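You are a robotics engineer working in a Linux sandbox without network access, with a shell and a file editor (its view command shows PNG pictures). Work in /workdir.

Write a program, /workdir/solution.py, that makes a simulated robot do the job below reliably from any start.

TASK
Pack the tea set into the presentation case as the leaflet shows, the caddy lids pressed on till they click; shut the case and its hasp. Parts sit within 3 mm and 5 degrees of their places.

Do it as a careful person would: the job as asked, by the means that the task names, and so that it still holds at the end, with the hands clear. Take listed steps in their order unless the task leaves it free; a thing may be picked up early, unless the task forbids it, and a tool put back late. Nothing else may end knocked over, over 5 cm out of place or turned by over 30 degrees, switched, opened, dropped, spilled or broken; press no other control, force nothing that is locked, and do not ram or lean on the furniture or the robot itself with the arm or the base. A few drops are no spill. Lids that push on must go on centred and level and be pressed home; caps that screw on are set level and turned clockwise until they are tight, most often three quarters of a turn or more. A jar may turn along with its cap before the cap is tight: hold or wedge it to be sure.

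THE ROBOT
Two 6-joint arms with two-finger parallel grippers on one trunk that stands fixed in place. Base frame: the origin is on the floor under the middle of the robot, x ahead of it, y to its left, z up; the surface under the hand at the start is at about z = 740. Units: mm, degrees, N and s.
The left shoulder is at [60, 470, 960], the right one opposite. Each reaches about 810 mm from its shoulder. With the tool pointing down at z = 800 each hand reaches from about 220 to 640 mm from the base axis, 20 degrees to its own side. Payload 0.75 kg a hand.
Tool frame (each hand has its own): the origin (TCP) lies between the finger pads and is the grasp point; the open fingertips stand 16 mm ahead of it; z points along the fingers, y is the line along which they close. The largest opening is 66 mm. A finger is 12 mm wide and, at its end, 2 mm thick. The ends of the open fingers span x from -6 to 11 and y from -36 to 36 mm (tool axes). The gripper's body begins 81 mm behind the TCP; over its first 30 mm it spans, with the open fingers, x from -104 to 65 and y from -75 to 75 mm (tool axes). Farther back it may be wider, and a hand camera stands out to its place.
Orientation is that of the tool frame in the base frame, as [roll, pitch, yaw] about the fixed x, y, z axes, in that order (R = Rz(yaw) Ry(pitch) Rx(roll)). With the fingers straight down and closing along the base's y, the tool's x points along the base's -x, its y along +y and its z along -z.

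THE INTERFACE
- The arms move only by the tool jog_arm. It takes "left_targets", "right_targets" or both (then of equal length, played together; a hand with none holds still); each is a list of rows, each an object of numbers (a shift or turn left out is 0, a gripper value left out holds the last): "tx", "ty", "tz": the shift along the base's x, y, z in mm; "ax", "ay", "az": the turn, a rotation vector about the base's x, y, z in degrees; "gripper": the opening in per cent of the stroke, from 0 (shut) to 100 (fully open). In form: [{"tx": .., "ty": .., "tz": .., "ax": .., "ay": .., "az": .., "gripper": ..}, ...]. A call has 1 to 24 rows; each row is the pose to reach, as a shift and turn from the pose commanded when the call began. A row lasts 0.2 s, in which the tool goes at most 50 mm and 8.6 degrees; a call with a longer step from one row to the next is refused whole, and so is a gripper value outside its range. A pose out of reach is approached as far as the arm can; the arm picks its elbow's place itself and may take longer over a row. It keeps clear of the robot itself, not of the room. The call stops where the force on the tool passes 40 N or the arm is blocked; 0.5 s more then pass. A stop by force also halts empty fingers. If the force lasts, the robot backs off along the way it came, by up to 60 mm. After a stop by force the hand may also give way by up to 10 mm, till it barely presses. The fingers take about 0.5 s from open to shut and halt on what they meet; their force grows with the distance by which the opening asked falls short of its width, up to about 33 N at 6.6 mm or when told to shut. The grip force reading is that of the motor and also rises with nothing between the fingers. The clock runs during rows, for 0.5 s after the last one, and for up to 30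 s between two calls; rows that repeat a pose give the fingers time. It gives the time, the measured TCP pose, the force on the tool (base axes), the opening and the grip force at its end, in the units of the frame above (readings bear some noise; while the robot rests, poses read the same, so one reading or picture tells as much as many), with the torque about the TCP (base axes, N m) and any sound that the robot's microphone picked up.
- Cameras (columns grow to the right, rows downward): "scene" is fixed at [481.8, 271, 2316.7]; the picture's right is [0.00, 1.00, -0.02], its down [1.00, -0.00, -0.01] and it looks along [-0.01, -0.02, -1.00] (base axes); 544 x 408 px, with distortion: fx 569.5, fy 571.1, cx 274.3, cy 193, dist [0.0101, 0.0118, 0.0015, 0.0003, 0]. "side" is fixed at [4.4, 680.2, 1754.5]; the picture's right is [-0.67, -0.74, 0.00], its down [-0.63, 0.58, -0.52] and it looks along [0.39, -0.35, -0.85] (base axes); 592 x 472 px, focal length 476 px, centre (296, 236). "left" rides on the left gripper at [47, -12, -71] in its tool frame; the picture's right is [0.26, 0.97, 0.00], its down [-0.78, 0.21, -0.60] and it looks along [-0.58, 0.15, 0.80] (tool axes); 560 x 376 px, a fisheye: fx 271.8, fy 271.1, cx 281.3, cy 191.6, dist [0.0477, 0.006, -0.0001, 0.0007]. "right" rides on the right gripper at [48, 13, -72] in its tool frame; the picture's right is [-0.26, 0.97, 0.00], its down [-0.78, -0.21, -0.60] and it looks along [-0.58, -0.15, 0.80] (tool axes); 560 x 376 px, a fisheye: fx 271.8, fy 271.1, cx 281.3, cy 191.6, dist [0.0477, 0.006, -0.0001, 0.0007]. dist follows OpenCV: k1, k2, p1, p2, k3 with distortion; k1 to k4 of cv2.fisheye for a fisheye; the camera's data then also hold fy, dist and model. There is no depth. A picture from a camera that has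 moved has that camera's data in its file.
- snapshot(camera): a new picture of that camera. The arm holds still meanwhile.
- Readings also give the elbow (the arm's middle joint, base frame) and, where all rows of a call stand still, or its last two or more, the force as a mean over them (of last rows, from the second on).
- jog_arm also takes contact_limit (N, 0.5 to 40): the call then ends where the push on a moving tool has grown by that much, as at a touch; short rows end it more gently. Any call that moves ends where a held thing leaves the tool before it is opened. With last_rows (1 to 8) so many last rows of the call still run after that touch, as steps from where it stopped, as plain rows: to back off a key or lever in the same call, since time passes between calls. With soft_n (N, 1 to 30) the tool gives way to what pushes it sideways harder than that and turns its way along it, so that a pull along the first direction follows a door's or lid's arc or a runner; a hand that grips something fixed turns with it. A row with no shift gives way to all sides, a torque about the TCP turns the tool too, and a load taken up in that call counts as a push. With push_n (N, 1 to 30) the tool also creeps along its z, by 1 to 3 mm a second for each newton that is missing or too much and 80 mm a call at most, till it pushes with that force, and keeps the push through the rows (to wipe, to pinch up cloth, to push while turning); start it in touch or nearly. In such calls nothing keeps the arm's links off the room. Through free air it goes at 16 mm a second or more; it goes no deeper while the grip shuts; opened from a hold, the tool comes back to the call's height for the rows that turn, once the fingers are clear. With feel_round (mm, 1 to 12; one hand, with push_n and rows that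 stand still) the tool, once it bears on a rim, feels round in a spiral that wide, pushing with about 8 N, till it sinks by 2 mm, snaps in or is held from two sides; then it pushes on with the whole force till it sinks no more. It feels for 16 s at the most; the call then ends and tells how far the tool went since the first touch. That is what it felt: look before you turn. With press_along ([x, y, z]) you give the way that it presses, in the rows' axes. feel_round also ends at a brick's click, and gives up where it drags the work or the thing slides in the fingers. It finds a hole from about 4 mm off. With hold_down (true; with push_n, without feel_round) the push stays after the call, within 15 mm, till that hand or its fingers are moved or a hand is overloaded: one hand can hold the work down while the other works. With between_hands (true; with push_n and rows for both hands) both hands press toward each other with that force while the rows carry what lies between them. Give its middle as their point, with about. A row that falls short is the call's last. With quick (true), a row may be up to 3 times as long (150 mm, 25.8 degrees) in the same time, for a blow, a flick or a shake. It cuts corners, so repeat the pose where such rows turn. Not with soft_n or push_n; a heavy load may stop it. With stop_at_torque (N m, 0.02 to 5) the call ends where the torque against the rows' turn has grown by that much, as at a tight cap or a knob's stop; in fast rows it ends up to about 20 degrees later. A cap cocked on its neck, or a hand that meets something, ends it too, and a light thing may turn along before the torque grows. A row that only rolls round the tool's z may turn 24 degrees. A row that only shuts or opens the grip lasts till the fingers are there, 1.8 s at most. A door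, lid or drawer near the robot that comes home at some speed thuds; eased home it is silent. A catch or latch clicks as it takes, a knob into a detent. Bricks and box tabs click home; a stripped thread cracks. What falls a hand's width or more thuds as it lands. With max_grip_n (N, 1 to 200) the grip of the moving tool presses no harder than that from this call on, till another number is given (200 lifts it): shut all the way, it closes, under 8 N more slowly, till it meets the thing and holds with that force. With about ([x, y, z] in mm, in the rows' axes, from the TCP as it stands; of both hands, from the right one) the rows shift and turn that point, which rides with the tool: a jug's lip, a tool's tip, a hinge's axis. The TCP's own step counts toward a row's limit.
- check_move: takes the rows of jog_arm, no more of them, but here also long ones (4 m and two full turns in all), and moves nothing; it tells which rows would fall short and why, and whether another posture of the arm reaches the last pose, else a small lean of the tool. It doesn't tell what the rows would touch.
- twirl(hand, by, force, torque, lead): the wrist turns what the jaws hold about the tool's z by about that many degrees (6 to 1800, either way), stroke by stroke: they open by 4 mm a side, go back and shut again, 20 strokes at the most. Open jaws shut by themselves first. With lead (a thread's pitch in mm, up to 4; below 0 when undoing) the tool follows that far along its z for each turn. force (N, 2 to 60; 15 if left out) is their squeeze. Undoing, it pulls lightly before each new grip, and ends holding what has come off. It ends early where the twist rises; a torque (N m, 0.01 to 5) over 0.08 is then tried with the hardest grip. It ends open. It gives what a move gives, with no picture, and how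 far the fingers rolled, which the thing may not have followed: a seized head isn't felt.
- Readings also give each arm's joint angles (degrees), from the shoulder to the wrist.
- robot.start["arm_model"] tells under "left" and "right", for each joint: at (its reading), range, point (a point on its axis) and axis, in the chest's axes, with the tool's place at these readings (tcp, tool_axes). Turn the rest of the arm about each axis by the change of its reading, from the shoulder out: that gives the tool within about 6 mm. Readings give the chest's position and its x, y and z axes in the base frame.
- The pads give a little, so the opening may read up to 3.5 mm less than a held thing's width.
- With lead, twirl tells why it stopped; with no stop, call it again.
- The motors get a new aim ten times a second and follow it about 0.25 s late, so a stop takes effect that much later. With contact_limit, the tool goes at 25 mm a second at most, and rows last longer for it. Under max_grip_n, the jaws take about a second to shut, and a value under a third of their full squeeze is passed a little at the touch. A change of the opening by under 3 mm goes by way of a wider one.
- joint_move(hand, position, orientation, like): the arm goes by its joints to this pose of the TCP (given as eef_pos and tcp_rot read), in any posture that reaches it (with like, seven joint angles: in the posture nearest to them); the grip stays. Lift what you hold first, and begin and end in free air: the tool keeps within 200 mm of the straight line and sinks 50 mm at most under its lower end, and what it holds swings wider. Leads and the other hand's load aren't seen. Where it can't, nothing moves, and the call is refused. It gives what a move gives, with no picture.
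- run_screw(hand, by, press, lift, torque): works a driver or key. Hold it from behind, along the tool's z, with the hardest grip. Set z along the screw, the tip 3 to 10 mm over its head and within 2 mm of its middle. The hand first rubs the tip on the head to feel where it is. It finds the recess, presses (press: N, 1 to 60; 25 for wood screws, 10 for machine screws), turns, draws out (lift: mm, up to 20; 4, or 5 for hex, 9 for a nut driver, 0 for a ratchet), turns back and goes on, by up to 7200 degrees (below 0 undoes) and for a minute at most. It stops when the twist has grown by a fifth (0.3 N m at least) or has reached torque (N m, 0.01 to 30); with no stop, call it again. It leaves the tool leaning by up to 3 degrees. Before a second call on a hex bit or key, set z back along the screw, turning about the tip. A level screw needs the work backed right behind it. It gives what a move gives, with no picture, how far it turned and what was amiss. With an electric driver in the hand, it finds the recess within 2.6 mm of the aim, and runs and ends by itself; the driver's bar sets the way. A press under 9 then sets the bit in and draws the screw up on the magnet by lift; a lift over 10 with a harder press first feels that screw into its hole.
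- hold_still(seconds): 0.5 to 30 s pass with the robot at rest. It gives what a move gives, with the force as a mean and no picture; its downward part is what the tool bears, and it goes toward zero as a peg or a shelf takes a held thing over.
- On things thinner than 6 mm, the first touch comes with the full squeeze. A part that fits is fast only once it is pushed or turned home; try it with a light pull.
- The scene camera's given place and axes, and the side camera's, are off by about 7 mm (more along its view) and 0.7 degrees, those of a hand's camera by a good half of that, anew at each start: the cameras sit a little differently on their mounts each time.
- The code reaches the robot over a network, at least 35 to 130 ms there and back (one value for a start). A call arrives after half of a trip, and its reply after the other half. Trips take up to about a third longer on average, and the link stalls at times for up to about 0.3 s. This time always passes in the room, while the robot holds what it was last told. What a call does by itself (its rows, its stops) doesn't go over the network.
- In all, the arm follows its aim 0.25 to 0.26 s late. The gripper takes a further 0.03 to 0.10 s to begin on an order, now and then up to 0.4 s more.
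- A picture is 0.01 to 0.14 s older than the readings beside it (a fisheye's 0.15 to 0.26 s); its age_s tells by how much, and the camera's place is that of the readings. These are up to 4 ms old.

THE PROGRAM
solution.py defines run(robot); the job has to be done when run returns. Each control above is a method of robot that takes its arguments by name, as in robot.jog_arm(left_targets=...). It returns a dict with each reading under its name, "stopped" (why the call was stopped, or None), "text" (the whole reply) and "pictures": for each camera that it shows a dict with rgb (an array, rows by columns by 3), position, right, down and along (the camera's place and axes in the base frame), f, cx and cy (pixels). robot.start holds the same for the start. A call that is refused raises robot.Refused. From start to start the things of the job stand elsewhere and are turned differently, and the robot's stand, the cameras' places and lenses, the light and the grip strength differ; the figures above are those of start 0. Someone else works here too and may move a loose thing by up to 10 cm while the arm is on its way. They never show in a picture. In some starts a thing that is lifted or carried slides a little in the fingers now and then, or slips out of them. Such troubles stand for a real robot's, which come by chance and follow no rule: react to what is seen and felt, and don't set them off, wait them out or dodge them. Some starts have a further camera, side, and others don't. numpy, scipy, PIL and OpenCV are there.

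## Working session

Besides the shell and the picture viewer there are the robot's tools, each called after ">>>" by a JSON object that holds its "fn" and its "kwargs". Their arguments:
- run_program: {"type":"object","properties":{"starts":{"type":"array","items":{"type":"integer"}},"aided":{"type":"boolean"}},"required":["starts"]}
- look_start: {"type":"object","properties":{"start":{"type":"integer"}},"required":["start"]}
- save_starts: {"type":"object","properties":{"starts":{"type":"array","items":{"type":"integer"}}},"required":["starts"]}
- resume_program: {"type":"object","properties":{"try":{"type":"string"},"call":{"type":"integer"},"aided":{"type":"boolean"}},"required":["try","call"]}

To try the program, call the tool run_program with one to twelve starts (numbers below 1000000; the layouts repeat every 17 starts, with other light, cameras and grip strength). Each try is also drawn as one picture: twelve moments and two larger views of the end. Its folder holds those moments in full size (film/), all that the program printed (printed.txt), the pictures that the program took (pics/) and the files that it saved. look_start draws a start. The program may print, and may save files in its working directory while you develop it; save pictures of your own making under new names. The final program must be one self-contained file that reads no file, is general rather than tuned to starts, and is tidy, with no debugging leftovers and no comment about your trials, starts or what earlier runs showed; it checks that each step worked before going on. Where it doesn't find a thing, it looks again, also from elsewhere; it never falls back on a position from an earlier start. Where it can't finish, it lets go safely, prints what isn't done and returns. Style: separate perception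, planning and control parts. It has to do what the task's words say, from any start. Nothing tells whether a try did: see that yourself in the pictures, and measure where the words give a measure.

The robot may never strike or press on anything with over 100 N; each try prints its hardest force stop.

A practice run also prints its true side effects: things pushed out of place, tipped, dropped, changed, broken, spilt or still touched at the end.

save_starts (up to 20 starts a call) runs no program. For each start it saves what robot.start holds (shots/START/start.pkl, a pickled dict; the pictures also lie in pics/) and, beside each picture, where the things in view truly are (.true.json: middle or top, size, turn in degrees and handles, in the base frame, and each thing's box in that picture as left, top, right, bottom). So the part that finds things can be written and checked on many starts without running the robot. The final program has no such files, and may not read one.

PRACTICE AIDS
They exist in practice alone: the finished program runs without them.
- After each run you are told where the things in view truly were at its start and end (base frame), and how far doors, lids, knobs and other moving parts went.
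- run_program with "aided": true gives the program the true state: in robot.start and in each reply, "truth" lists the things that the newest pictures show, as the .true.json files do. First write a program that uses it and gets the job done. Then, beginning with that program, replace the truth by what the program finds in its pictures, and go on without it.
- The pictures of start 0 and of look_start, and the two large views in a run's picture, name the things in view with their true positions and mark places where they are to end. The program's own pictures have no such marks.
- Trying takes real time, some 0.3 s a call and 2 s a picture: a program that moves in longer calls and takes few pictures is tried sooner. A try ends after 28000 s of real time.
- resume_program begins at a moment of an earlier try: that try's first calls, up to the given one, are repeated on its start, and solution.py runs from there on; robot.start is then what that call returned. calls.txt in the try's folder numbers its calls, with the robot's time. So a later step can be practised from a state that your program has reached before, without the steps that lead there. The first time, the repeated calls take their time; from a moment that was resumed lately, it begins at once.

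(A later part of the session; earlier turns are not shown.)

```bash
cd /workdir; wc -l src/*.py; ls runs | tail -12; ls runs/039_start52
```

```text
   168 src/a_base.py
    99 src/b_arm.py
    65 src/c_colour.py
   209 src/d_edges.py
   164 src/e_shapes.py
   218 src/e_turned.py
   115 src/f_layout.py
   160 src/g_calibration.py
    69 src/h_eyes.py
   229 src/i_world.py
   133 src/j_eyes.py
   253 src/j_find.py
   122 src/j_track.py
   148 src/k_plan.py
   304 src/l_grasp.py
   122 src/l_haul.py
    41 src/l_places.py
    61 src/l_shut.py
   177 src/m_control.py
   183 src/n_rig.py
   267 src/o_handle.py
    81 src/o_shut.py
   147 src/p_job.py
  3535 total
038_start0
038_start4
038_start41
038_start47
038_start49
038_start6
039_start52
039_start53
039_start55
039_start57
039_start58
039_start66
calls.pkl
calls.txt
ck0.pkl
ck112.pkl
ck127.pkl
ck148.pkl
ck171.pkl
ck189.pkl
ck210.pkl
ck231.pkl
ck249.pkl
ck271.pkl
ck287.pkl
ck309.pkl
ck332.pkl
ck349.pkl
ck372.pkl
ck391.pkl
ck40.pkl
ck408.pkl
ck427.pkl
ck465.pkl
ck484.pkl
ck502.pkl
ck523.pkl
ck542.pkl
ck560.pkl
ck581.pkl
ck598.pkl
ck618.pkl
ck665.pkl
ck704.pkl
ck746.pkl
ck76.pkl
ck790.pkl
ck94.pkl
film
film.png
log.txt
pics
printed.txt
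solution.py
```

```bash
cd /workdir; cat src/p_job.py
```

```text
# ======================================================================
# The job
# ======================================================================

MISHAPS = (Trouble, ValueError, IndexError, cv2.error)


class Job:
    """Does the steps in their order, and recovers from what goes wrong in them."""

    def __init__(self, robot):
        self.rig = Rig(robot)
        self.world, self.handler = self.rig.world, Handler(self.rig)
        self.inspected = False

    def work(self):
        world, hauler, closer = self.world, Hauler(self.rig), Closer(self.rig)
        self.insist('finding the parts', lambda: world.parts, self.rig.take_stock)
        self.insist('turning the case toward the robot', lambda: any(part.place for part in world.parts) or hauler.is_done(), hauler.step, 16)
        for _ in range(3):
            for place in PLACES:
                self.insist('packing the ' + place.name, lambda: world.packed(place), lambda: self.fill(place), 12)
            self.insist('checking the parts', lambda: self.inspected or self.open_places(), self.inspect)
            if self.inspected:
                break
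        else:
            raise Trouble('parts keep leaving their places')
        self.insist('shutting the lid', lambda: not world.lid_angle, closer.lower_lid)
        self.insist('shutting the hasp', lambda: world.hasp_shut, closer.push_hasp)
        self.insist('clearing the hands', lambda: all(map(self.rig.is_parked, self.rig.arms)), self.rig.park_both)

    def open_places(self):
        return [place for place in PLACES if not self.world.packed(place)]

    def insist(self, what, is_done, step, tries=4):
        """Repeats a step till it is done, but not after the same mishap four times; after each it recovers first."""
        mishap, mishaps = None, []
        for _ in range(tries):
            try:
                if mishap:
                    self.recover(mishap)
                    mishap = None
                if is_done():
                    return
                checkpoint(self, what)  #DEV
                step()
            except MISHAPS as raised:
                mishap = raised
                mishaps.append(str(mishap))
                print('%s: %s' % (what, mishap))
                dev_trouble(mishap)  #DEV
                if mishaps.count(str(mishap)) == 4:
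                    break
        if mishap or not is_done():
            raise Trouble(what + ' has failed')

    def recover(self, mishap):
        """Frees the hands, and looks again at whatever may have moved."""
        rig, lost = self.rig, mishap.part if isinstance(mishap, Lost) else None
        self.world.parts = [part for part in self.world.parts if part is not lost]
        for arm in rig.arms:
            if arm.load is lost:
                arm.carry(None, None)
            if not rig.is_parked(arm):
                if not arm.load:
                    arm.set_gap(min(arm.gap + 8.0, FULL_GAP))
                if arm.pose[2, 3] < TABLE_Z + 130.0:
                    arm.follow([shifted(arm.pose, 40.0 * UP) if arm.load else backed_off(arm.pose, 50.0)], CREEP, free=False)
        if lost:
            return rig.take_stock()
        rig.get_bearings()
        for arm in rig.arms:
            if arm.load:
                self.handler.put(arm, LegPlanner(rig, arm.load).way_down(arm))

    def fill(self, place):
        """Carries a part one leg toward the place; what has fallen into the case comes first."""
        world = self.world
        if not any(part.shape is place.shape and not part.place for part in world.parts):
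            self.rig.take_stock()
        loose = [part for part in world.parts if not part.place]
        fallen = [part for part in loose if world.over_case(part.middle)]
        for part in fallen:
            if not part.refused and world.place_under(part):
                return self.handler.judge(part, world.place_under(part), [])
        parts = [part for part in fallen or loose if part.shape is place.shape]
        if parts:
            part, leg = plan_leg(self.rig, parts, world.target_at(place))
        elif fallen:
            part, leg = fallen[0], LegPlanner(self.rig, fallen[0]).fetch()
            if not leg:
                raise Lost(part, 'cannot be taken out of the case')
        else:
            return self.find_at(place)
        say(' leg', place.name, leg.arm.side, 'risk %.2f' % leg.risk, 'lean %.0f' % lean_of(part.T @ leg.grasp), 'tilt %.0f' % part.tilt, 'final' if leg.target.place else leg.target.T[:3, 3])  #DEV
        self.handler.carry(part, leg)

    def find_at(self, place):
        """Looks whether a part that is found nowhere else has dropped right into its place."""
        world, part = self.world, Part(place.shape, self.world.case @ place.T)
        seen = see_packed(world, self.rig.close_looks(part.top), part, place)
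        if seen.merit < 0.6 or not world.is_seated(seen, place, 3.0):
            raise Trouble('the %s is not found' % place.shape.name)
        world.parts.append(seen)

    def inspect(self):
        """Looks at each part that lies uppermost in the case, and closer at one that seems to be off its place."""
        rig, world = self.rig, self.world
        parts = [world.packed(place) for place in PLACES if not any(other.base is place for other in PLACES)]
        tops = np.array([part.top for part in parts])
        views = rig.survey(tops)

        def sits(part, views):
            seen = see_packed(world, views, part, part.place)
            say('   inspected', part.place.name, 'merit %.2f' % seen.merit, len(views))  #DEV
            return seen.merit > SEEN and world.is_seated(seen, part.place, 2.0)

        for part, top in zip(parts, tops):
            if not sits(part, [view for view, _ in best_sights(world, views, top, 2)]) and not sits(part, rig.close_looks(top)):
                raise Lost(part, 'has left its place')
        self.handler.straighten(world.packed(PLACES[0]))
        self.inspected = True

    def give_up(self, reason):
        """Sets down what is held, clears the hands, and says what is not done."""
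        for _ in range(3):
            try:
                self.recover(reason)
                self.rig.park_both()
                break
            except MISHAPS as raised:
                reason = raised
        left = ['the %s is not packed' % place.name for place in self.open_places()]
        left += ['the lid is not shut'] * bool(self.world.lid_angle) + ['the hasp is not shut'] * (not self.world.hasp_shut)
        print('Not done: %s.' % '; '.join(left or ['the hands are not clear']))


def run(robot):
    job = Job(robot)
    try:
        job.work()
        print('The tea set is packed; the case and its hasp are shut.')
    except Trouble as trouble:
        print('Giving up: %s.' % trouble)
        job.give_up(trouble)
```

```bash
cd /workdir; cat src/o_handle.py
```

```text
# ======================================================================
# Control: taking parts and setting them down
# ======================================================================

LIGHT_GRIP, FIRM_GRIP, FULL_GRIP = 12.0, 32.0, 200.0
GRIP_FORCES = {TEAPOT: 20.0, PITCHER: 20.0, **dict.fromkeys((RED_CADDY, GREEN_CADDY) + CADDY_LIDS, FIRM_GRIP)}
SEEN, WELL_SEEN = 0.45, 0.53
BLOCKED = 3.8  # a load that stays so far above where it is sent rests on something


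class Handler:
    """Carries parts, one leg at a time."""

    def __init__(self, rig):
        self.rig, self.world, self.eyes = rig, rig.world, rig.eyes
        self.refusals = dict.fromkeys(PLACES, 0)  # how often a part has been found sitting badly there
        self.clicked = set()  # the places at which a lid has clicked

    def carry(self, part, leg):
        if self.take(part, leg):
            self.put(leg.arm, leg.target)

    def take(self, part, leg):
        """Picks the part up, unless a close look shows that the grasp has to be planned anew."""
        arm, shape = leg.arm, part.shape
        ahead = apply(inverse(leg.grasp), shape.body)
        clear = min(21.0 - ahead[np.abs(ahead[:, 0]) < 16.0, 2].min(), HOVER)
        self.rig.travel(arm, backed_off(part.T @ leg.grasp, HOVER), opening(shape, OPEN_PLAY))
        if not self.is_in_place(arm, part):
            return False
        arm.follow([backed_off(part.T @ leg.grasp, clear)], rest=2)
        if not self.is_in_place(arm, part):
            arm.back_off(HOVER - clear)
            return False
        if not arm.reach_in(part.T @ leg.grasp, clear):
            raise Lost(part, 'cannot be reached as it was seen')
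        arm.set_gap(0.0, max_grip_n=GRIP_FORCES.get(shape, LIGHT_GRIP))
        say('   grip', arm.miss(part.T @ leg.grasp), 'gap', arm.gap, 'width', shape.width)  #DEV
        if not shape.width - 6.0 < arm.gap < shape.width + 3.0:
            raise Lost(part, 'is not between the fingers')
        hold = inverse(arm.pose) @ part.T
        hold[1, 3] -= apply(hold, UP * shape.grip[0])[1]
        sunk = max(float(self.world.ground(part.middle)) - part.T[2, 3], 0.0) if part.tilt < 35 else 0.0
        arm.carry(part, hold)
        arm.clicked = False
        arm.follow([shifted(arm.pose, UP * (24.0 + sunk))], CREEP, free=False)
        return True

    def is_in_place(self, arm, part):
        """Looks at the part, and tells whether it is near enough to where it was for its grasp to stay good."""
        shape, view = part.shape, self.eyes.look(arm)
        seen = see_again(self.world, view, part)
        dev_view('hover', view, seen, part)  #DEV
        if seen.merit < SEEN:
            raise Lost(part, 'is not where it was')
        if shape.round:
            seen.T = pose(seen.T[:3, 3], turn_onto(part.T[:3, 2], seen.T[:3, 2]) @ part.T[:3, :3])
        change, part.T = difference(seen.T, part.T), seen.T
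        return norm(change[:3]) < 7.0 and norm(change[3:]) < 9.0

    def put(self, arm, target):
        """Sets the arm's load down at the target; tells the world where it has come to rest."""
        for attempt in range(6):
            seat = self.line_up(arm, target, attempt)
            if self.enter(arm, seat, target) and self.bring_home(arm, seat, target):
                return self.let_go(arm, target, seat)
            self.world.calibration.loosen('case', (2.0, 2.0, 0.7))
            arm.follow([shifted(seat, UP * (target.entry + 10.0))], CREEP, free=False)
        raise Trouble('the %s does not go into its place' % arm.load.shape.name)

    def aim(self, arm, target):
        """The tool's pose with the load on the target, as a function that follows what further looks reveal."""
        part, world = arm.load, self.world
        target = world.target_at(target.place) if target.place else target
        risks, poses = LegPlanner(self.rig, part).place_risks(arm, target, inverse(arm.hold)[None])
        say('   put risk %.2f' % risks.min())  #DEV
        if not np.isfinite(risks.min()):
            raise Trouble('the %s cannot be set down as it is held' % part.shape.name)
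        rest = poses[risks.argmin(), 0] @ arm.hold
        in_case = inverse(world.case) @ rest
        return lambda: (world.case @ in_case if target.place else rest) @ inverse(arm.hold)

    def line_up(self, arm, target, attempt):
        """Brings the load just over the target; gives the tool's pose with the load seated."""
        seat = self.aim(arm, target)
        if not attempt:
            self.rig.travel(arm, shifted(seat(), UP * (target.entry + 20.0)))
        for looks in range(5):
            before = seat()
            part, hold = arm.load, arm.hold  #DEV
            view = self.eyes.look(arm)
            dev_view('held', view, part, Part(part.shape, arm.pose @ hold))  #DEV
            if target.place and 'case' in view.astray:
                raise Trouble('the case is not where it was')
            change = difference(seat(), before)
            if norm(change[3:]) > 7.0:
                seat = self.aim(arm, target)
                self.rig.travel(arm, shifted(seat(), UP * (target.entry + 20.0)))
            elif not target.place or (looks or attempt) and norm(change[:3]) < 2.5:
                break
            else:
                arm.follow([shifted(seat(), UP * (target.entry + 8.0))], CREEP, rest=2)
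        return seat()

    def enter(self, arm, seat, target):
        """Takes the load past the rim of its place; tells whether it has gone in, as far as its height can tell."""
        foot, stop = arm.hold[:3, 3], stop_height(arm, target)
        path = way_in(self.rig, arm, seat, target)
        arm.follow(path[:1], CREEP, rest=2)
        arm.settle(path[0], 0.9 if target.place else 2.5, foot, 4)
        say('   above', arm.miss(path[0], foot), 'stop %.1f' % stop)  #DEV
        if not target.place:
            return True
        arm.follow(path[1:], (2.5, 2.5), free=False, rest=2)
        say('   entered', arm.miss(seat, foot), 'entry', target.entry, 'turn', difference(arm.pose, seat)[3:])  #DEV
        passed = max(target.entry - 4.0, stop + 2.2)
        if arm.height_over(seat) > passed:
            arm.descend(seat, max(target.entry - 9.0, stop - 0.5))
        return arm.height_over(seat) < passed

    def bring_home(self, arm, seat, target):
        """Takes the load the rest of its way down; tells whether it may be let go."""
        if target.place and arm.load.shape in CADDY_LIDS:
            return self.press_home(arm, seat, target.place)
        foot, stop = arm.hold[:3, 3], stop_height(arm, target)
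        if target.place and target.place.base and norm(arm.miss(seat, foot)[:2]) > 1.2:
            arm.settle(shifted(seat, UP * (stop + 3.0)), 0.9, foot, 2)
            say('   centred', arm.miss(seat, foot))  #DEV
        short = arm.height_over(seat) - stop
        if short > 1.5:
            short = arm.descend(seat, stop) - stop
        on_rim = target.place and short > BLOCKED and target.entry - stop - short < 8.0
        if short > 2.0 and not on_rim:
            short = arm.descend(seat, stop - min(short, 3.5)) - stop
        return not target.place or short < BLOCKED

    def press_home(self, arm, seat, place):
        """Presses a caddy's lid down, harder and harder, till it clicks or goes astray; tells whether it has clicked."""
        inward = -bearing(arm.linkage.azimuth(seat[:3, 3]))
        for depth in (1.0, 8.0, 16.0, 25.0, 35.0):
            if not arm.clicked:
                arm.follow([shifted(seat, depth * (0.25 * inward - UP))], (5.0, 4.0), free=False, rest=3)
            miss = arm.miss(seat, arm.hold[:3, 3])
            say('   pressed', depth, miss, arm.force, arm.clicked)  #DEV
            if arm.clicked or norm(miss[:2]) > 5.0 or not -3.5 < miss[2] < (4.5 if depth > 1.0 else 7.0):
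                break
        arm.relax()
        self.world.calibration.loosen('case', (2.0, 2.0, 0.7))
        if arm.clicked:
            self.clicked.add(place)
        return arm.clicked

    def let_go(self, arm, target, seat):
        """Opens the fingers, backs off, and sees how the part has come to rest."""
        part, place, world = arm.load, target.place, self.world
        T, gap = seat @ arm.hold, opening(part.shape, RELEASE_PLAY)
        for _ in range(3):
            arm.set_gap(gap)
            if arm.gap > gap - 3.5:
                break
            say('   wedged', arm.gap, arm.height_over(seat))  #DEV
            arm.set_gap(0.0)
            arm.follow([shifted(arm.pose, 3.0 * UP)], CREEP, free=False, rest=2)
        arm.carry(None, None)
        part.T, part.place = T if place else world.dropped(part.shape, T), place
        arm.back_off()
        if place:
            world.calibration.loosen('case', (0.7, 0.7, 0.25))
            return self.judge(part, place, [self.eyes.look(arm)])
        view = self.eyes.look(arm)
        seen = see_again(world, view, part)
        dev_view('left', view, seen, part)  #DEV
        if seen.merit < SEEN:
            raise Lost(part, 'is not seen where it was set down')
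        part.T = seen.T

    def judge(self, part, place, views):
        """Takes the part for packed, or leaves it to be set there anew, each time with more leeway.

        Where the views leave a doubt, it looks from other sides. Once in, the infuser and a caddy's lid cannot be
        lifted without what bears them.
        """
        world = self.world
        leeway = 4.0 if part.shape in CADDY_LIDS else 2.0 if part.shape is INFUSER else 0.3 * self.refusals[place]
        seen = see_packed(world, views, part, place) if views else Part(part.shape, part.T)
        if views: dev_view('left', views[0], seen, part)  #DEV
        part.place = None
        if seen.merit < WELL_SEEN or not world.is_seated(seen, place, leeway):
            views = views + self.rig.close_looks(part.top)
            seen = see_packed(world, views, part, place)
            dev_view('again', views[-1], seen, part)  #DEV
        if seen.merit < SEEN:
            raise Lost(part, 'is not seen where it was set down')
        if world.is_seated(seen, place, leeway) and (part.shape not in CADDY_LIDS or place in self.clicked):
            part.T, part.place = world.seated(seen, place), place
        else:
            part.T, part.refused = seen.T, True
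            self.refusals[place] += 1
            self.clicked.discard(place)

    def straighten(self, teapot):
        """Turns the packed teapot back by its neck, if what was put into it has left it askew."""
        rig, world = self.rig, self.world
        for _ in range(3):
            seen = see_packed(world, rig.close_looks(teapot.top), teapot, teapot.place)
            say('   teapot #%d merit %.2f skew %.1f' % (rig.robot.n, seen.merit, world.skew(seen)))  #DEV
            skew = world.skew(seen)
            if abs(skew) < 2.0:
                return
            arm, grasp = plan_twist(rig, teapot)
            rig.take_hold(arm, grasp, TEAPOT_NECK.width, LIGHT_GRIP)
            foot = apply(world.case, teapot.place.T[:3, 3])
            arm.follow([turned_about(arm.pose, foot, turn_z(-1.3 * skew))], (2.0, 1.0), free=False, rest=2)
            arm.set_gap(opening(TEAPOT_NECK, RELEASE_PLAY))
            arm.back_off()
            teapot.T = pose(foot, turn_z(heading(seen.T[:3, 0]) - skew))


class Hauler:
    """Slides the case round to face the robot."""

    def __init__(self, rig):
        self.rig, self.world, self.handler = rig, rig.world, Handler(rig)

    def is_done(self):
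        return is_handy(self.world) and not stranded(self.rig, self.world.case)

    def step(self):
        """Moves a part out of the case's way, or the case away from such a part, or else pulls the case along its way."""
        way, blockers = way_round(self.world)
        blockers += [part for part in stranded(self.rig, self.world.case if is_handy(self.world) else way[-1])
                     if part not in blockers]
        say(' way', [(*T[:2, 3].round().tolist(), round(heading(T[:3, 0]))) for T in way[::4]], [p.shape.name for p in blockers])  #DEV

        def keep_out(points, radius):
            return np.min([case_clearance(way, points + UP * height).min(0) for height in (10.0, 55.0)], 0) < radius + 26.0

        if blockers:
            legs = {part: LegPlanner(self.rig, part).fetch(keep_out) for part in blockers}
            part = min(blockers, key=lambda part: legs[part].risk if legs[part] else np.inf)
            way = way_aside(self.world, part)
            if legs[part] and (legs[part].risk < RISKY or len(way) < 2):
                return self.handler.carry(part, legs[part])
        self.pull(way)

    def pull(self, way):
        haul, world = plan_haul(self.rig, way), self.world
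        arm = haul.arm
        say(' haul', arm.side, haul.width, haul.grasp[:2, 3], 'lean %.0f' % lean_of(haul.grasp), len(haul.way), '%.2f' % haul.merit)  #DEV
        self.rig.take_hold(arm, haul.grasp, haul.width, FULL_GRIP)
        grasp, before = inverse(world.case) @ arm.pose, world.landmarks()
        goal = haul.way[-1] @ grasp
        arm.follow(haul.way @ grasp, (12.0, 3.0), free=False, rest=2)
        say('   pulled', difference(arm.pose, goal), arm.gap)  #DEV
        lag = np.clip(difference(goal, arm.pose) * vec(1, 1, 0, 0, 0, 1), -12.0, 12.0)
        arm.follow([moved(goal, 1.6 * lag)], (6.0, 2.0), free=False, rest=2)
        say('   pulled', difference(arm.pose, goal), arm.gap)  #DEV
        arm.relax()
        world.calibration.set_landmark('case', arm.pose @ inverse(grasp))
        world.follow(before)
        case = world.case  #DEV
        arm.set_gap(haul.width + OPEN_PLAY)
        arm.back_off()
        self.rig.get_bearings()
        say('   case', world.case[:2, 3], heading(world.case[:3, 0]), 'slip', difference(world.case, case))  #DEV
```

```bash
cd /workdir; cat src/j_eyes.py src/j_track.py
```

```text
class Eyes:
    """Takes pictures, and places their cameras by the edges of the case and the boards."""

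    def __init__(self, robot, world):
        self.robot, self.world, self.calibration = robot, world, world.calibration
        pictures = robot.start['pictures']
        self.gains = {camera: white_balance(pictures[camera]) for camera in ('scene',) + SIDES}
        self.blank = {side: self._seat(side, pictures[side], robot.start[side + '_finger_gap']) for side in SIDES}

    def _seat(self, side, picture, gap):
        """Finds the camera's place on the hand; gives a view that knows how far each pixel is from being hidden."""
        calibration = self.calibration
        view = View(picture, calibration.mount(side))
        calibration.seat_camera(side, camera_seat(view, gap))
        calibration.observe(view, lambda x: calibration.mount(side, x),
                            [(lambda eye: finger_outline(gap), lambda x: small_poses(0 * x[..., :6]), view.hidden)], (2, 2))
        free = np.pad(1 - (view.hidden | finger_mask(view, pose(), FULL_GAP)), 1)
        view.inset = cv2.distanceTransform(free, cv2.DIST_L2, 3)[1:-1, 1:-1]
        return view

    def _place(self, name):
        return lambda x: self.calibration.landmark(name, x)

    def _shapes(self, names, hidden):
        return [(lambda eye, name=name: self.world.landmark_outline(name, eye), self._place(name), hidden)
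                for name in names]

    def _covered(self, view, margin):
        covered = np.zeros_like(view.hidden)
        for points in self.world.covers():
            paint_hull(covered, view, points)
        return grown(covered, margin) | view.hidden

    def overhead(self, picture=None):
        picture = picture or self.robot.snapshot(camera='scene')['pictures']['scene']
        return View(picture, self.calibration.mount('scene'), self.gains['scene'])

    def find_landmarks(self):
        """Finds the case and the boards afresh from above; gives the view."""
        view = self.overhead()
        if not self.world.survey_from_above(view):
            raise Trouble('the case or a board is not in sight')
        before = self.world.landmarks()
        self.calibration.observe(view, lambda x: self.calibration.mount('scene', x),
                                 self._shapes(before, self._covered(view, 1)), (4, 3, 2, 2))
        self.world.follow(before)
        self.world.update_leaflet(view)
        return view

    def look(self, arm):
        """A view from the arm's camera; it also tells how the part in the hand sits there."""
        calibration, side = self.calibration, arm.side
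        picture = self.robot.snapshot(camera=side)['pictures'][side]
        arm.angles = arm.linkage.solve(camera_pose(picture) @ inverse(calibration.base[side]))[0]
        view = View(picture, arm.pose @ calibration.mount(side), self.gains[side])
        view.side, view.angles = side, arm.angles
        view.hidden |= finger_mask(view, arm.pose, arm.gap)
        gilded = np.zeros_like(view.hidden)
        paint_hull(gilded, view, self.world.case_hulls()[0])
        view.labels[(gilded > 0) & (view.labels == BOARD)] = GREY
        if arm.load:
            seen = see_in_hand(view, arm.pose, arm.load.shape, arm.hold)
            arm.load.merit = seen.merit
            arm.carry(arm.load, inverse(arm.pose) @ seen.T)
        self.register(view)
        arm.carry(arm.load, arm.hold)
        return view

    def register(self, view):
        """Places a new view; where it bears out a landmark poorly, it tries whether the landmarks have been nudged."""
        calibration, before, prior = self.calibration, self.world.landmarks(), self.calibration.state()
        merit = self.locate(view)
        if any(agreeing < 0.78 * visible - 2 for agreeing, visible in view.support.values()):
            least = -np.inf if view.astray else merit + 5.0
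            calibration.restore(prior)
            for name in view.support:
                calibration.loosen(name, (5.0, 5.0, 1.7))
            if self.locate(view) < least:
                calibration.restore(prior)
                self.locate(view)
        self.world.follow(before)

    def locate(self, view):
        """Places a hand's view by the landmarks and learns from it, unless they are not where they should be.

        Afterwards view.astray names the landmarks that were not, and view.anchor is the case's pose.
        """
        calibration, world = self.calibration, self.world

        def camera(x):
            return calibration.tool(view.side, view.angles, x) @ calibration.mount(view.side, x)

        view.place(camera(calibration.x))
        covered = self._covered(view, 4)
        names, doubt = [], 0.0
        for name, T in world.landmarks().items():
            points = apply(T, world.landmark_outline(name, apply(inverse(T), view.eye)).point)
            points = points[sample(covered, view.project(points), 1, cv2.INTER_NEAREST) == 0]
            if len(points) >= 6:
                names.append(name)
                doubt = max(doubt, calibration.doubt(view, camera, self._place(name), points[::4]))
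        guesses = [None] if names else []
        if doubt > 12.0:
            guesses += [calibration.explain_turn(camera, view.T[:3, :3] @ rotvec) for rotvec in rough_turns(view, world)]
        reaches = [reach for reach in (20, 14, 10, 7) if reach < 3 * doubt] + [5, 3, 2, 2]
        before, fits = calibration.state(), []
        for guess in guesses:
            counts = calibration.observe(view, camera, self._shapes(names, covered), reaches, guess)
            fits.append((np.sum(counts, 0) @ vec(1.0, -0.62), dict(zip(names, counts)), calibration.state()))
            calibration.restore(before)
            if np.sum(counts, 0) @ vec(1.0, -0.85) > 0.0 and fits[-1][0] > 25.0:
                break
        merit, view.support, after = max(fits, key=lambda fit: fit[0], default=(0.0, {}, before))
        view.astray = [name for name, (agreeing, visible) in view.support.items()
                       if agreeing < (0.6 if name == 'case' else 0.5) * visible - 8]
        if not view.astray and (doubt < 20.0 or merit > 12.0):
            calibration.restore(after)
        view.place(camera(calibration.x))
        view.anchor = world.case
        height, width = view.hidden.shape
        ground = view.on_level(np.mgrid[1.5:width:4, 1.5:height:4].T, TABLE_Z)
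        view.cluttered = grown(cv2.resize(np.uint8(~world.in_work_area(ground)), (width, height)), 3)
        return merit

    def relocate(self, view):
        """Places an earlier view anew, by what has been learnt since."""
        before = self.calibration.state()
        self.calibration.forget_slack(view.side, 0.0)
        self.locate(view)
        self.calibration.restore(before)
        view.place(self.world.case @ inverse(view.anchor) @ view.T)


# ======================================================================
# Perception: a known part in one close view
# ======================================================================

SEATED, ASKEW = spread(3, 3, 0.6, 1.2, 1.2, 6), spread(4, 4, 3, 5, 5, 6)


def disc(reach, step):
    """Level shifts up to the reach."""
    axis = np.arange(-(reach // step), reach // step + 1) * step
    shifts = np.stack(np.meshgrid(axis, axis, [0.0]), -1).reshape(-1, 3)
    return shifts[np.linalg.norm(shifts, axis=1) <= reach]


def trimmed(part, sights):
    """The part; the teapot turned a little, till its spout and its handle cover what is least tinted in the pictures."""
    def merit(angle):
        total, T = -0.17 * abs(angle), part.T @ pose(R=turn_z(angle))
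        for view, hidden in sights:
            edges = TEAPOT.tubes(apply(inverse(T), view.eye)).placed(T)
            uv = view.project(edges.point + vec(-1.2, 1.2)[:, None, None] * edges.outward)
            level = np.log(sample(view.image, uv) + 3)
            inner, outer = np.minimum(np.linalg.norm(level[..., ::2] - level[..., 1:2], axis=-1), 0.45)
            total += (outer - inner) @ (sample(hidden, uv, 1, cv2.INTER_NEAREST) == 0).all(0)
        return total

    if part.shape is TEAPOT:
        part.T = part.T @ pose(R=turn_z(max(range(-20, 21), key=merit)))
    return part


def see_again(world, view, part, reach=14.0):
    """The part as the view shows it, within reach of where it was and resting as it did."""
    shape, shifts = part.shape, disc(reach, 1.5)
    sights = [(view, world.hidden_at(view, part.middle, [part]))]
    turns = [0.0] if shape is not SCOOP and abs(part.T[2, 2]) > 0.9 else [0.0, -9.0, 9.0]
    prior = spread(8, 8, 0.7, 0.02, 0.02, 10) if abs(part.T[2, 2]) > 0.9999 else LYING_TILTED
    starts = [(part.T, prior)]
    for angle in turns:
        T = turned_about(part.T, part.middle, turn_z(angle))
        starts.append((shifted(T, shifts[contrast(shape.core, T, sights, shifts).argmax()]), prior))
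    return trimmed(best_rest(shape, starts, sights), sights)


def see_packed(world, views, part, place):
    """The part as the views show it: seated at its place, unless they bear out much better that it is caught above it."""
    sights = [(view, world.hidden_at(view, part.top, [part] + world.beneath(place))) for view in views]
    seated, shifts = world.seated(part, place), disc(6.0, 1.5)

    def fitted(lift, prior, search):
        shape, T = Sunk(part.shape, UP, place.sunk + 1.0 - lift if place.sunk else -1.0), shifted(seated, UP * lift)
        if search:
            T = shifted(T, shifts[contrast(shape, T, sights, shifts).argmax()])
        seen = best_rest(shape, [(T, prior)], sights)
        return Part(part.shape, seen.T, seen.merit)

    fits = [fitted(0.0, SEATED, False), fitted(0.0, SEATED, True)]
    fits += [fitted(lift, ASKEW, lift > 0) for lift in np.linspace(0.0, place.entry, 2 + int(place.entry / 9.0))]
    handicaps = [0.0, 0.04] + [0.13] * (len(fits) - 2)
    best = fits[np.argmax([fit.merit - handicap for fit, handicap in zip(fits, handicaps)])]
    if place.base and not has_its_top(best, views):
        best.merit = 0.0
    return trimmed(best, sights)


def has_its_top(part, views):
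    """Whether the middle of a round part's top is of its material, which tells it from the rim of what would bear it."""
    shape = part.shape
    points = apply(part.T, Edges.circle(UP * (shape.height - 3.0), 0.5 * shape.profile[-1, 0], ANY_CHANGE, 12).point)
    shares = [view.holds(view.project(points), shape.skins[-1]).mean() for view in views if view.shows(points).all()]
    return max(shares, default=1.0) > 0.2


def see_in_hand(view, tool, shape, hold):
    """The part as the view shows it between the fingers; hold is the pose that it should have in the tool's frame."""
    T, sights = tool @ hold, [(view, view.hidden)]
    pad = apply(T, UP * shape.grip[0])
    at_pad = np.kron(np.eye(2), tool[:3, :3].T)
    at_pad[:3, 3:] = tool[:3, :3].T @ np.radians(np.cross(np.eye(3), pad - T[:3, 3])).T
    prior = at_pad.T @ spread(2, 0.6, 2, 2, 5, 3) @ at_pad
    best = Part(shape, T, 0.4)
    for shift, reaches in ((0.0, ()), (2.0, ()), (-2.0, ()), (0.0, (14, 10))):
        fit = refine(shape.outline, sights, shifted(T, shift * T[:3, 2]), prior, reaches + (6, 4, 3, 2), T)
        if fit.support > best.merit + 0.02 * (abs(shift) + len(reaches)):
            best = Part(shape, fit.T, fit.support)
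    shifts, least = disc(9.0, 1.5)[:, [0, 2, 1]] @ tool[:3, :3].T, best.merit + 0.15
    for angle in sorted(range(-84, 85, 12), key=abs):
        if best.merit > SURE:
            break
        start = turned_about(T, pad, turn(angle * tool[:3, 1]))
        start = shifted(start, shifts[contrast(shape, start, sights, shifts).argmax()])
        fit = refine(shape.outline, sights, start, prior, (9, 6, 4, 3, 2))
        if fit.support > max(best.merit, least):
            best = Part(shape, fit.T, fit.support)
    return trimmed(best, sights)


def see_hasp(world, view):
    """The hasp's angle as the view shows it, and its shift from where it should be; or None."""
    brass = np.uint8((view.image @ np.float32(YELLOWER) > 0.2 * view.image[..., 1] + 2.0) & (view.hidden == 0))
    contours = cv2.findContours(brass, cv2.RETR_EXTERNAL, cv2.CHAIN_APPROX_SIMPLE)[0]
    patches = [np.float32(cv2.convexHull(contour)[:, 0]) for contour in contours if cv2.contourArea(contour) > 300]
    best = (0.5, None)
    for angle in range(-40, 91, 2):
        corners = apply(world.case @ hasp_pose(world.lid_angle, angle), HASP_PLATE)
        plate, middle = np.float32(view.project(corners)), corners.mean(0)
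        for patch in patches:
            here, there = centroid(plate), centroid(patch)
            shift = (view.rays(there) - view.rays(here)) * norm(middle - view.eye)
            common = cv2.intersectConvexConvex(plate + np.float32(there - here), patch)[0]
            merit = common / (cv2.contourArea(plate) + cv2.contourArea(patch) - common) - 0.02 * norm(shift)
            if merit > best[0]:
                best = (merit, (angle, shift))
    say('   hasp', best)  #DEV
    return best[1]


def centroid(polygon):
    moments = cv2.moments(polygon)
    return vec(moments['m10'], moments['m01']) / (moments['m00'] + 1e-9)
```

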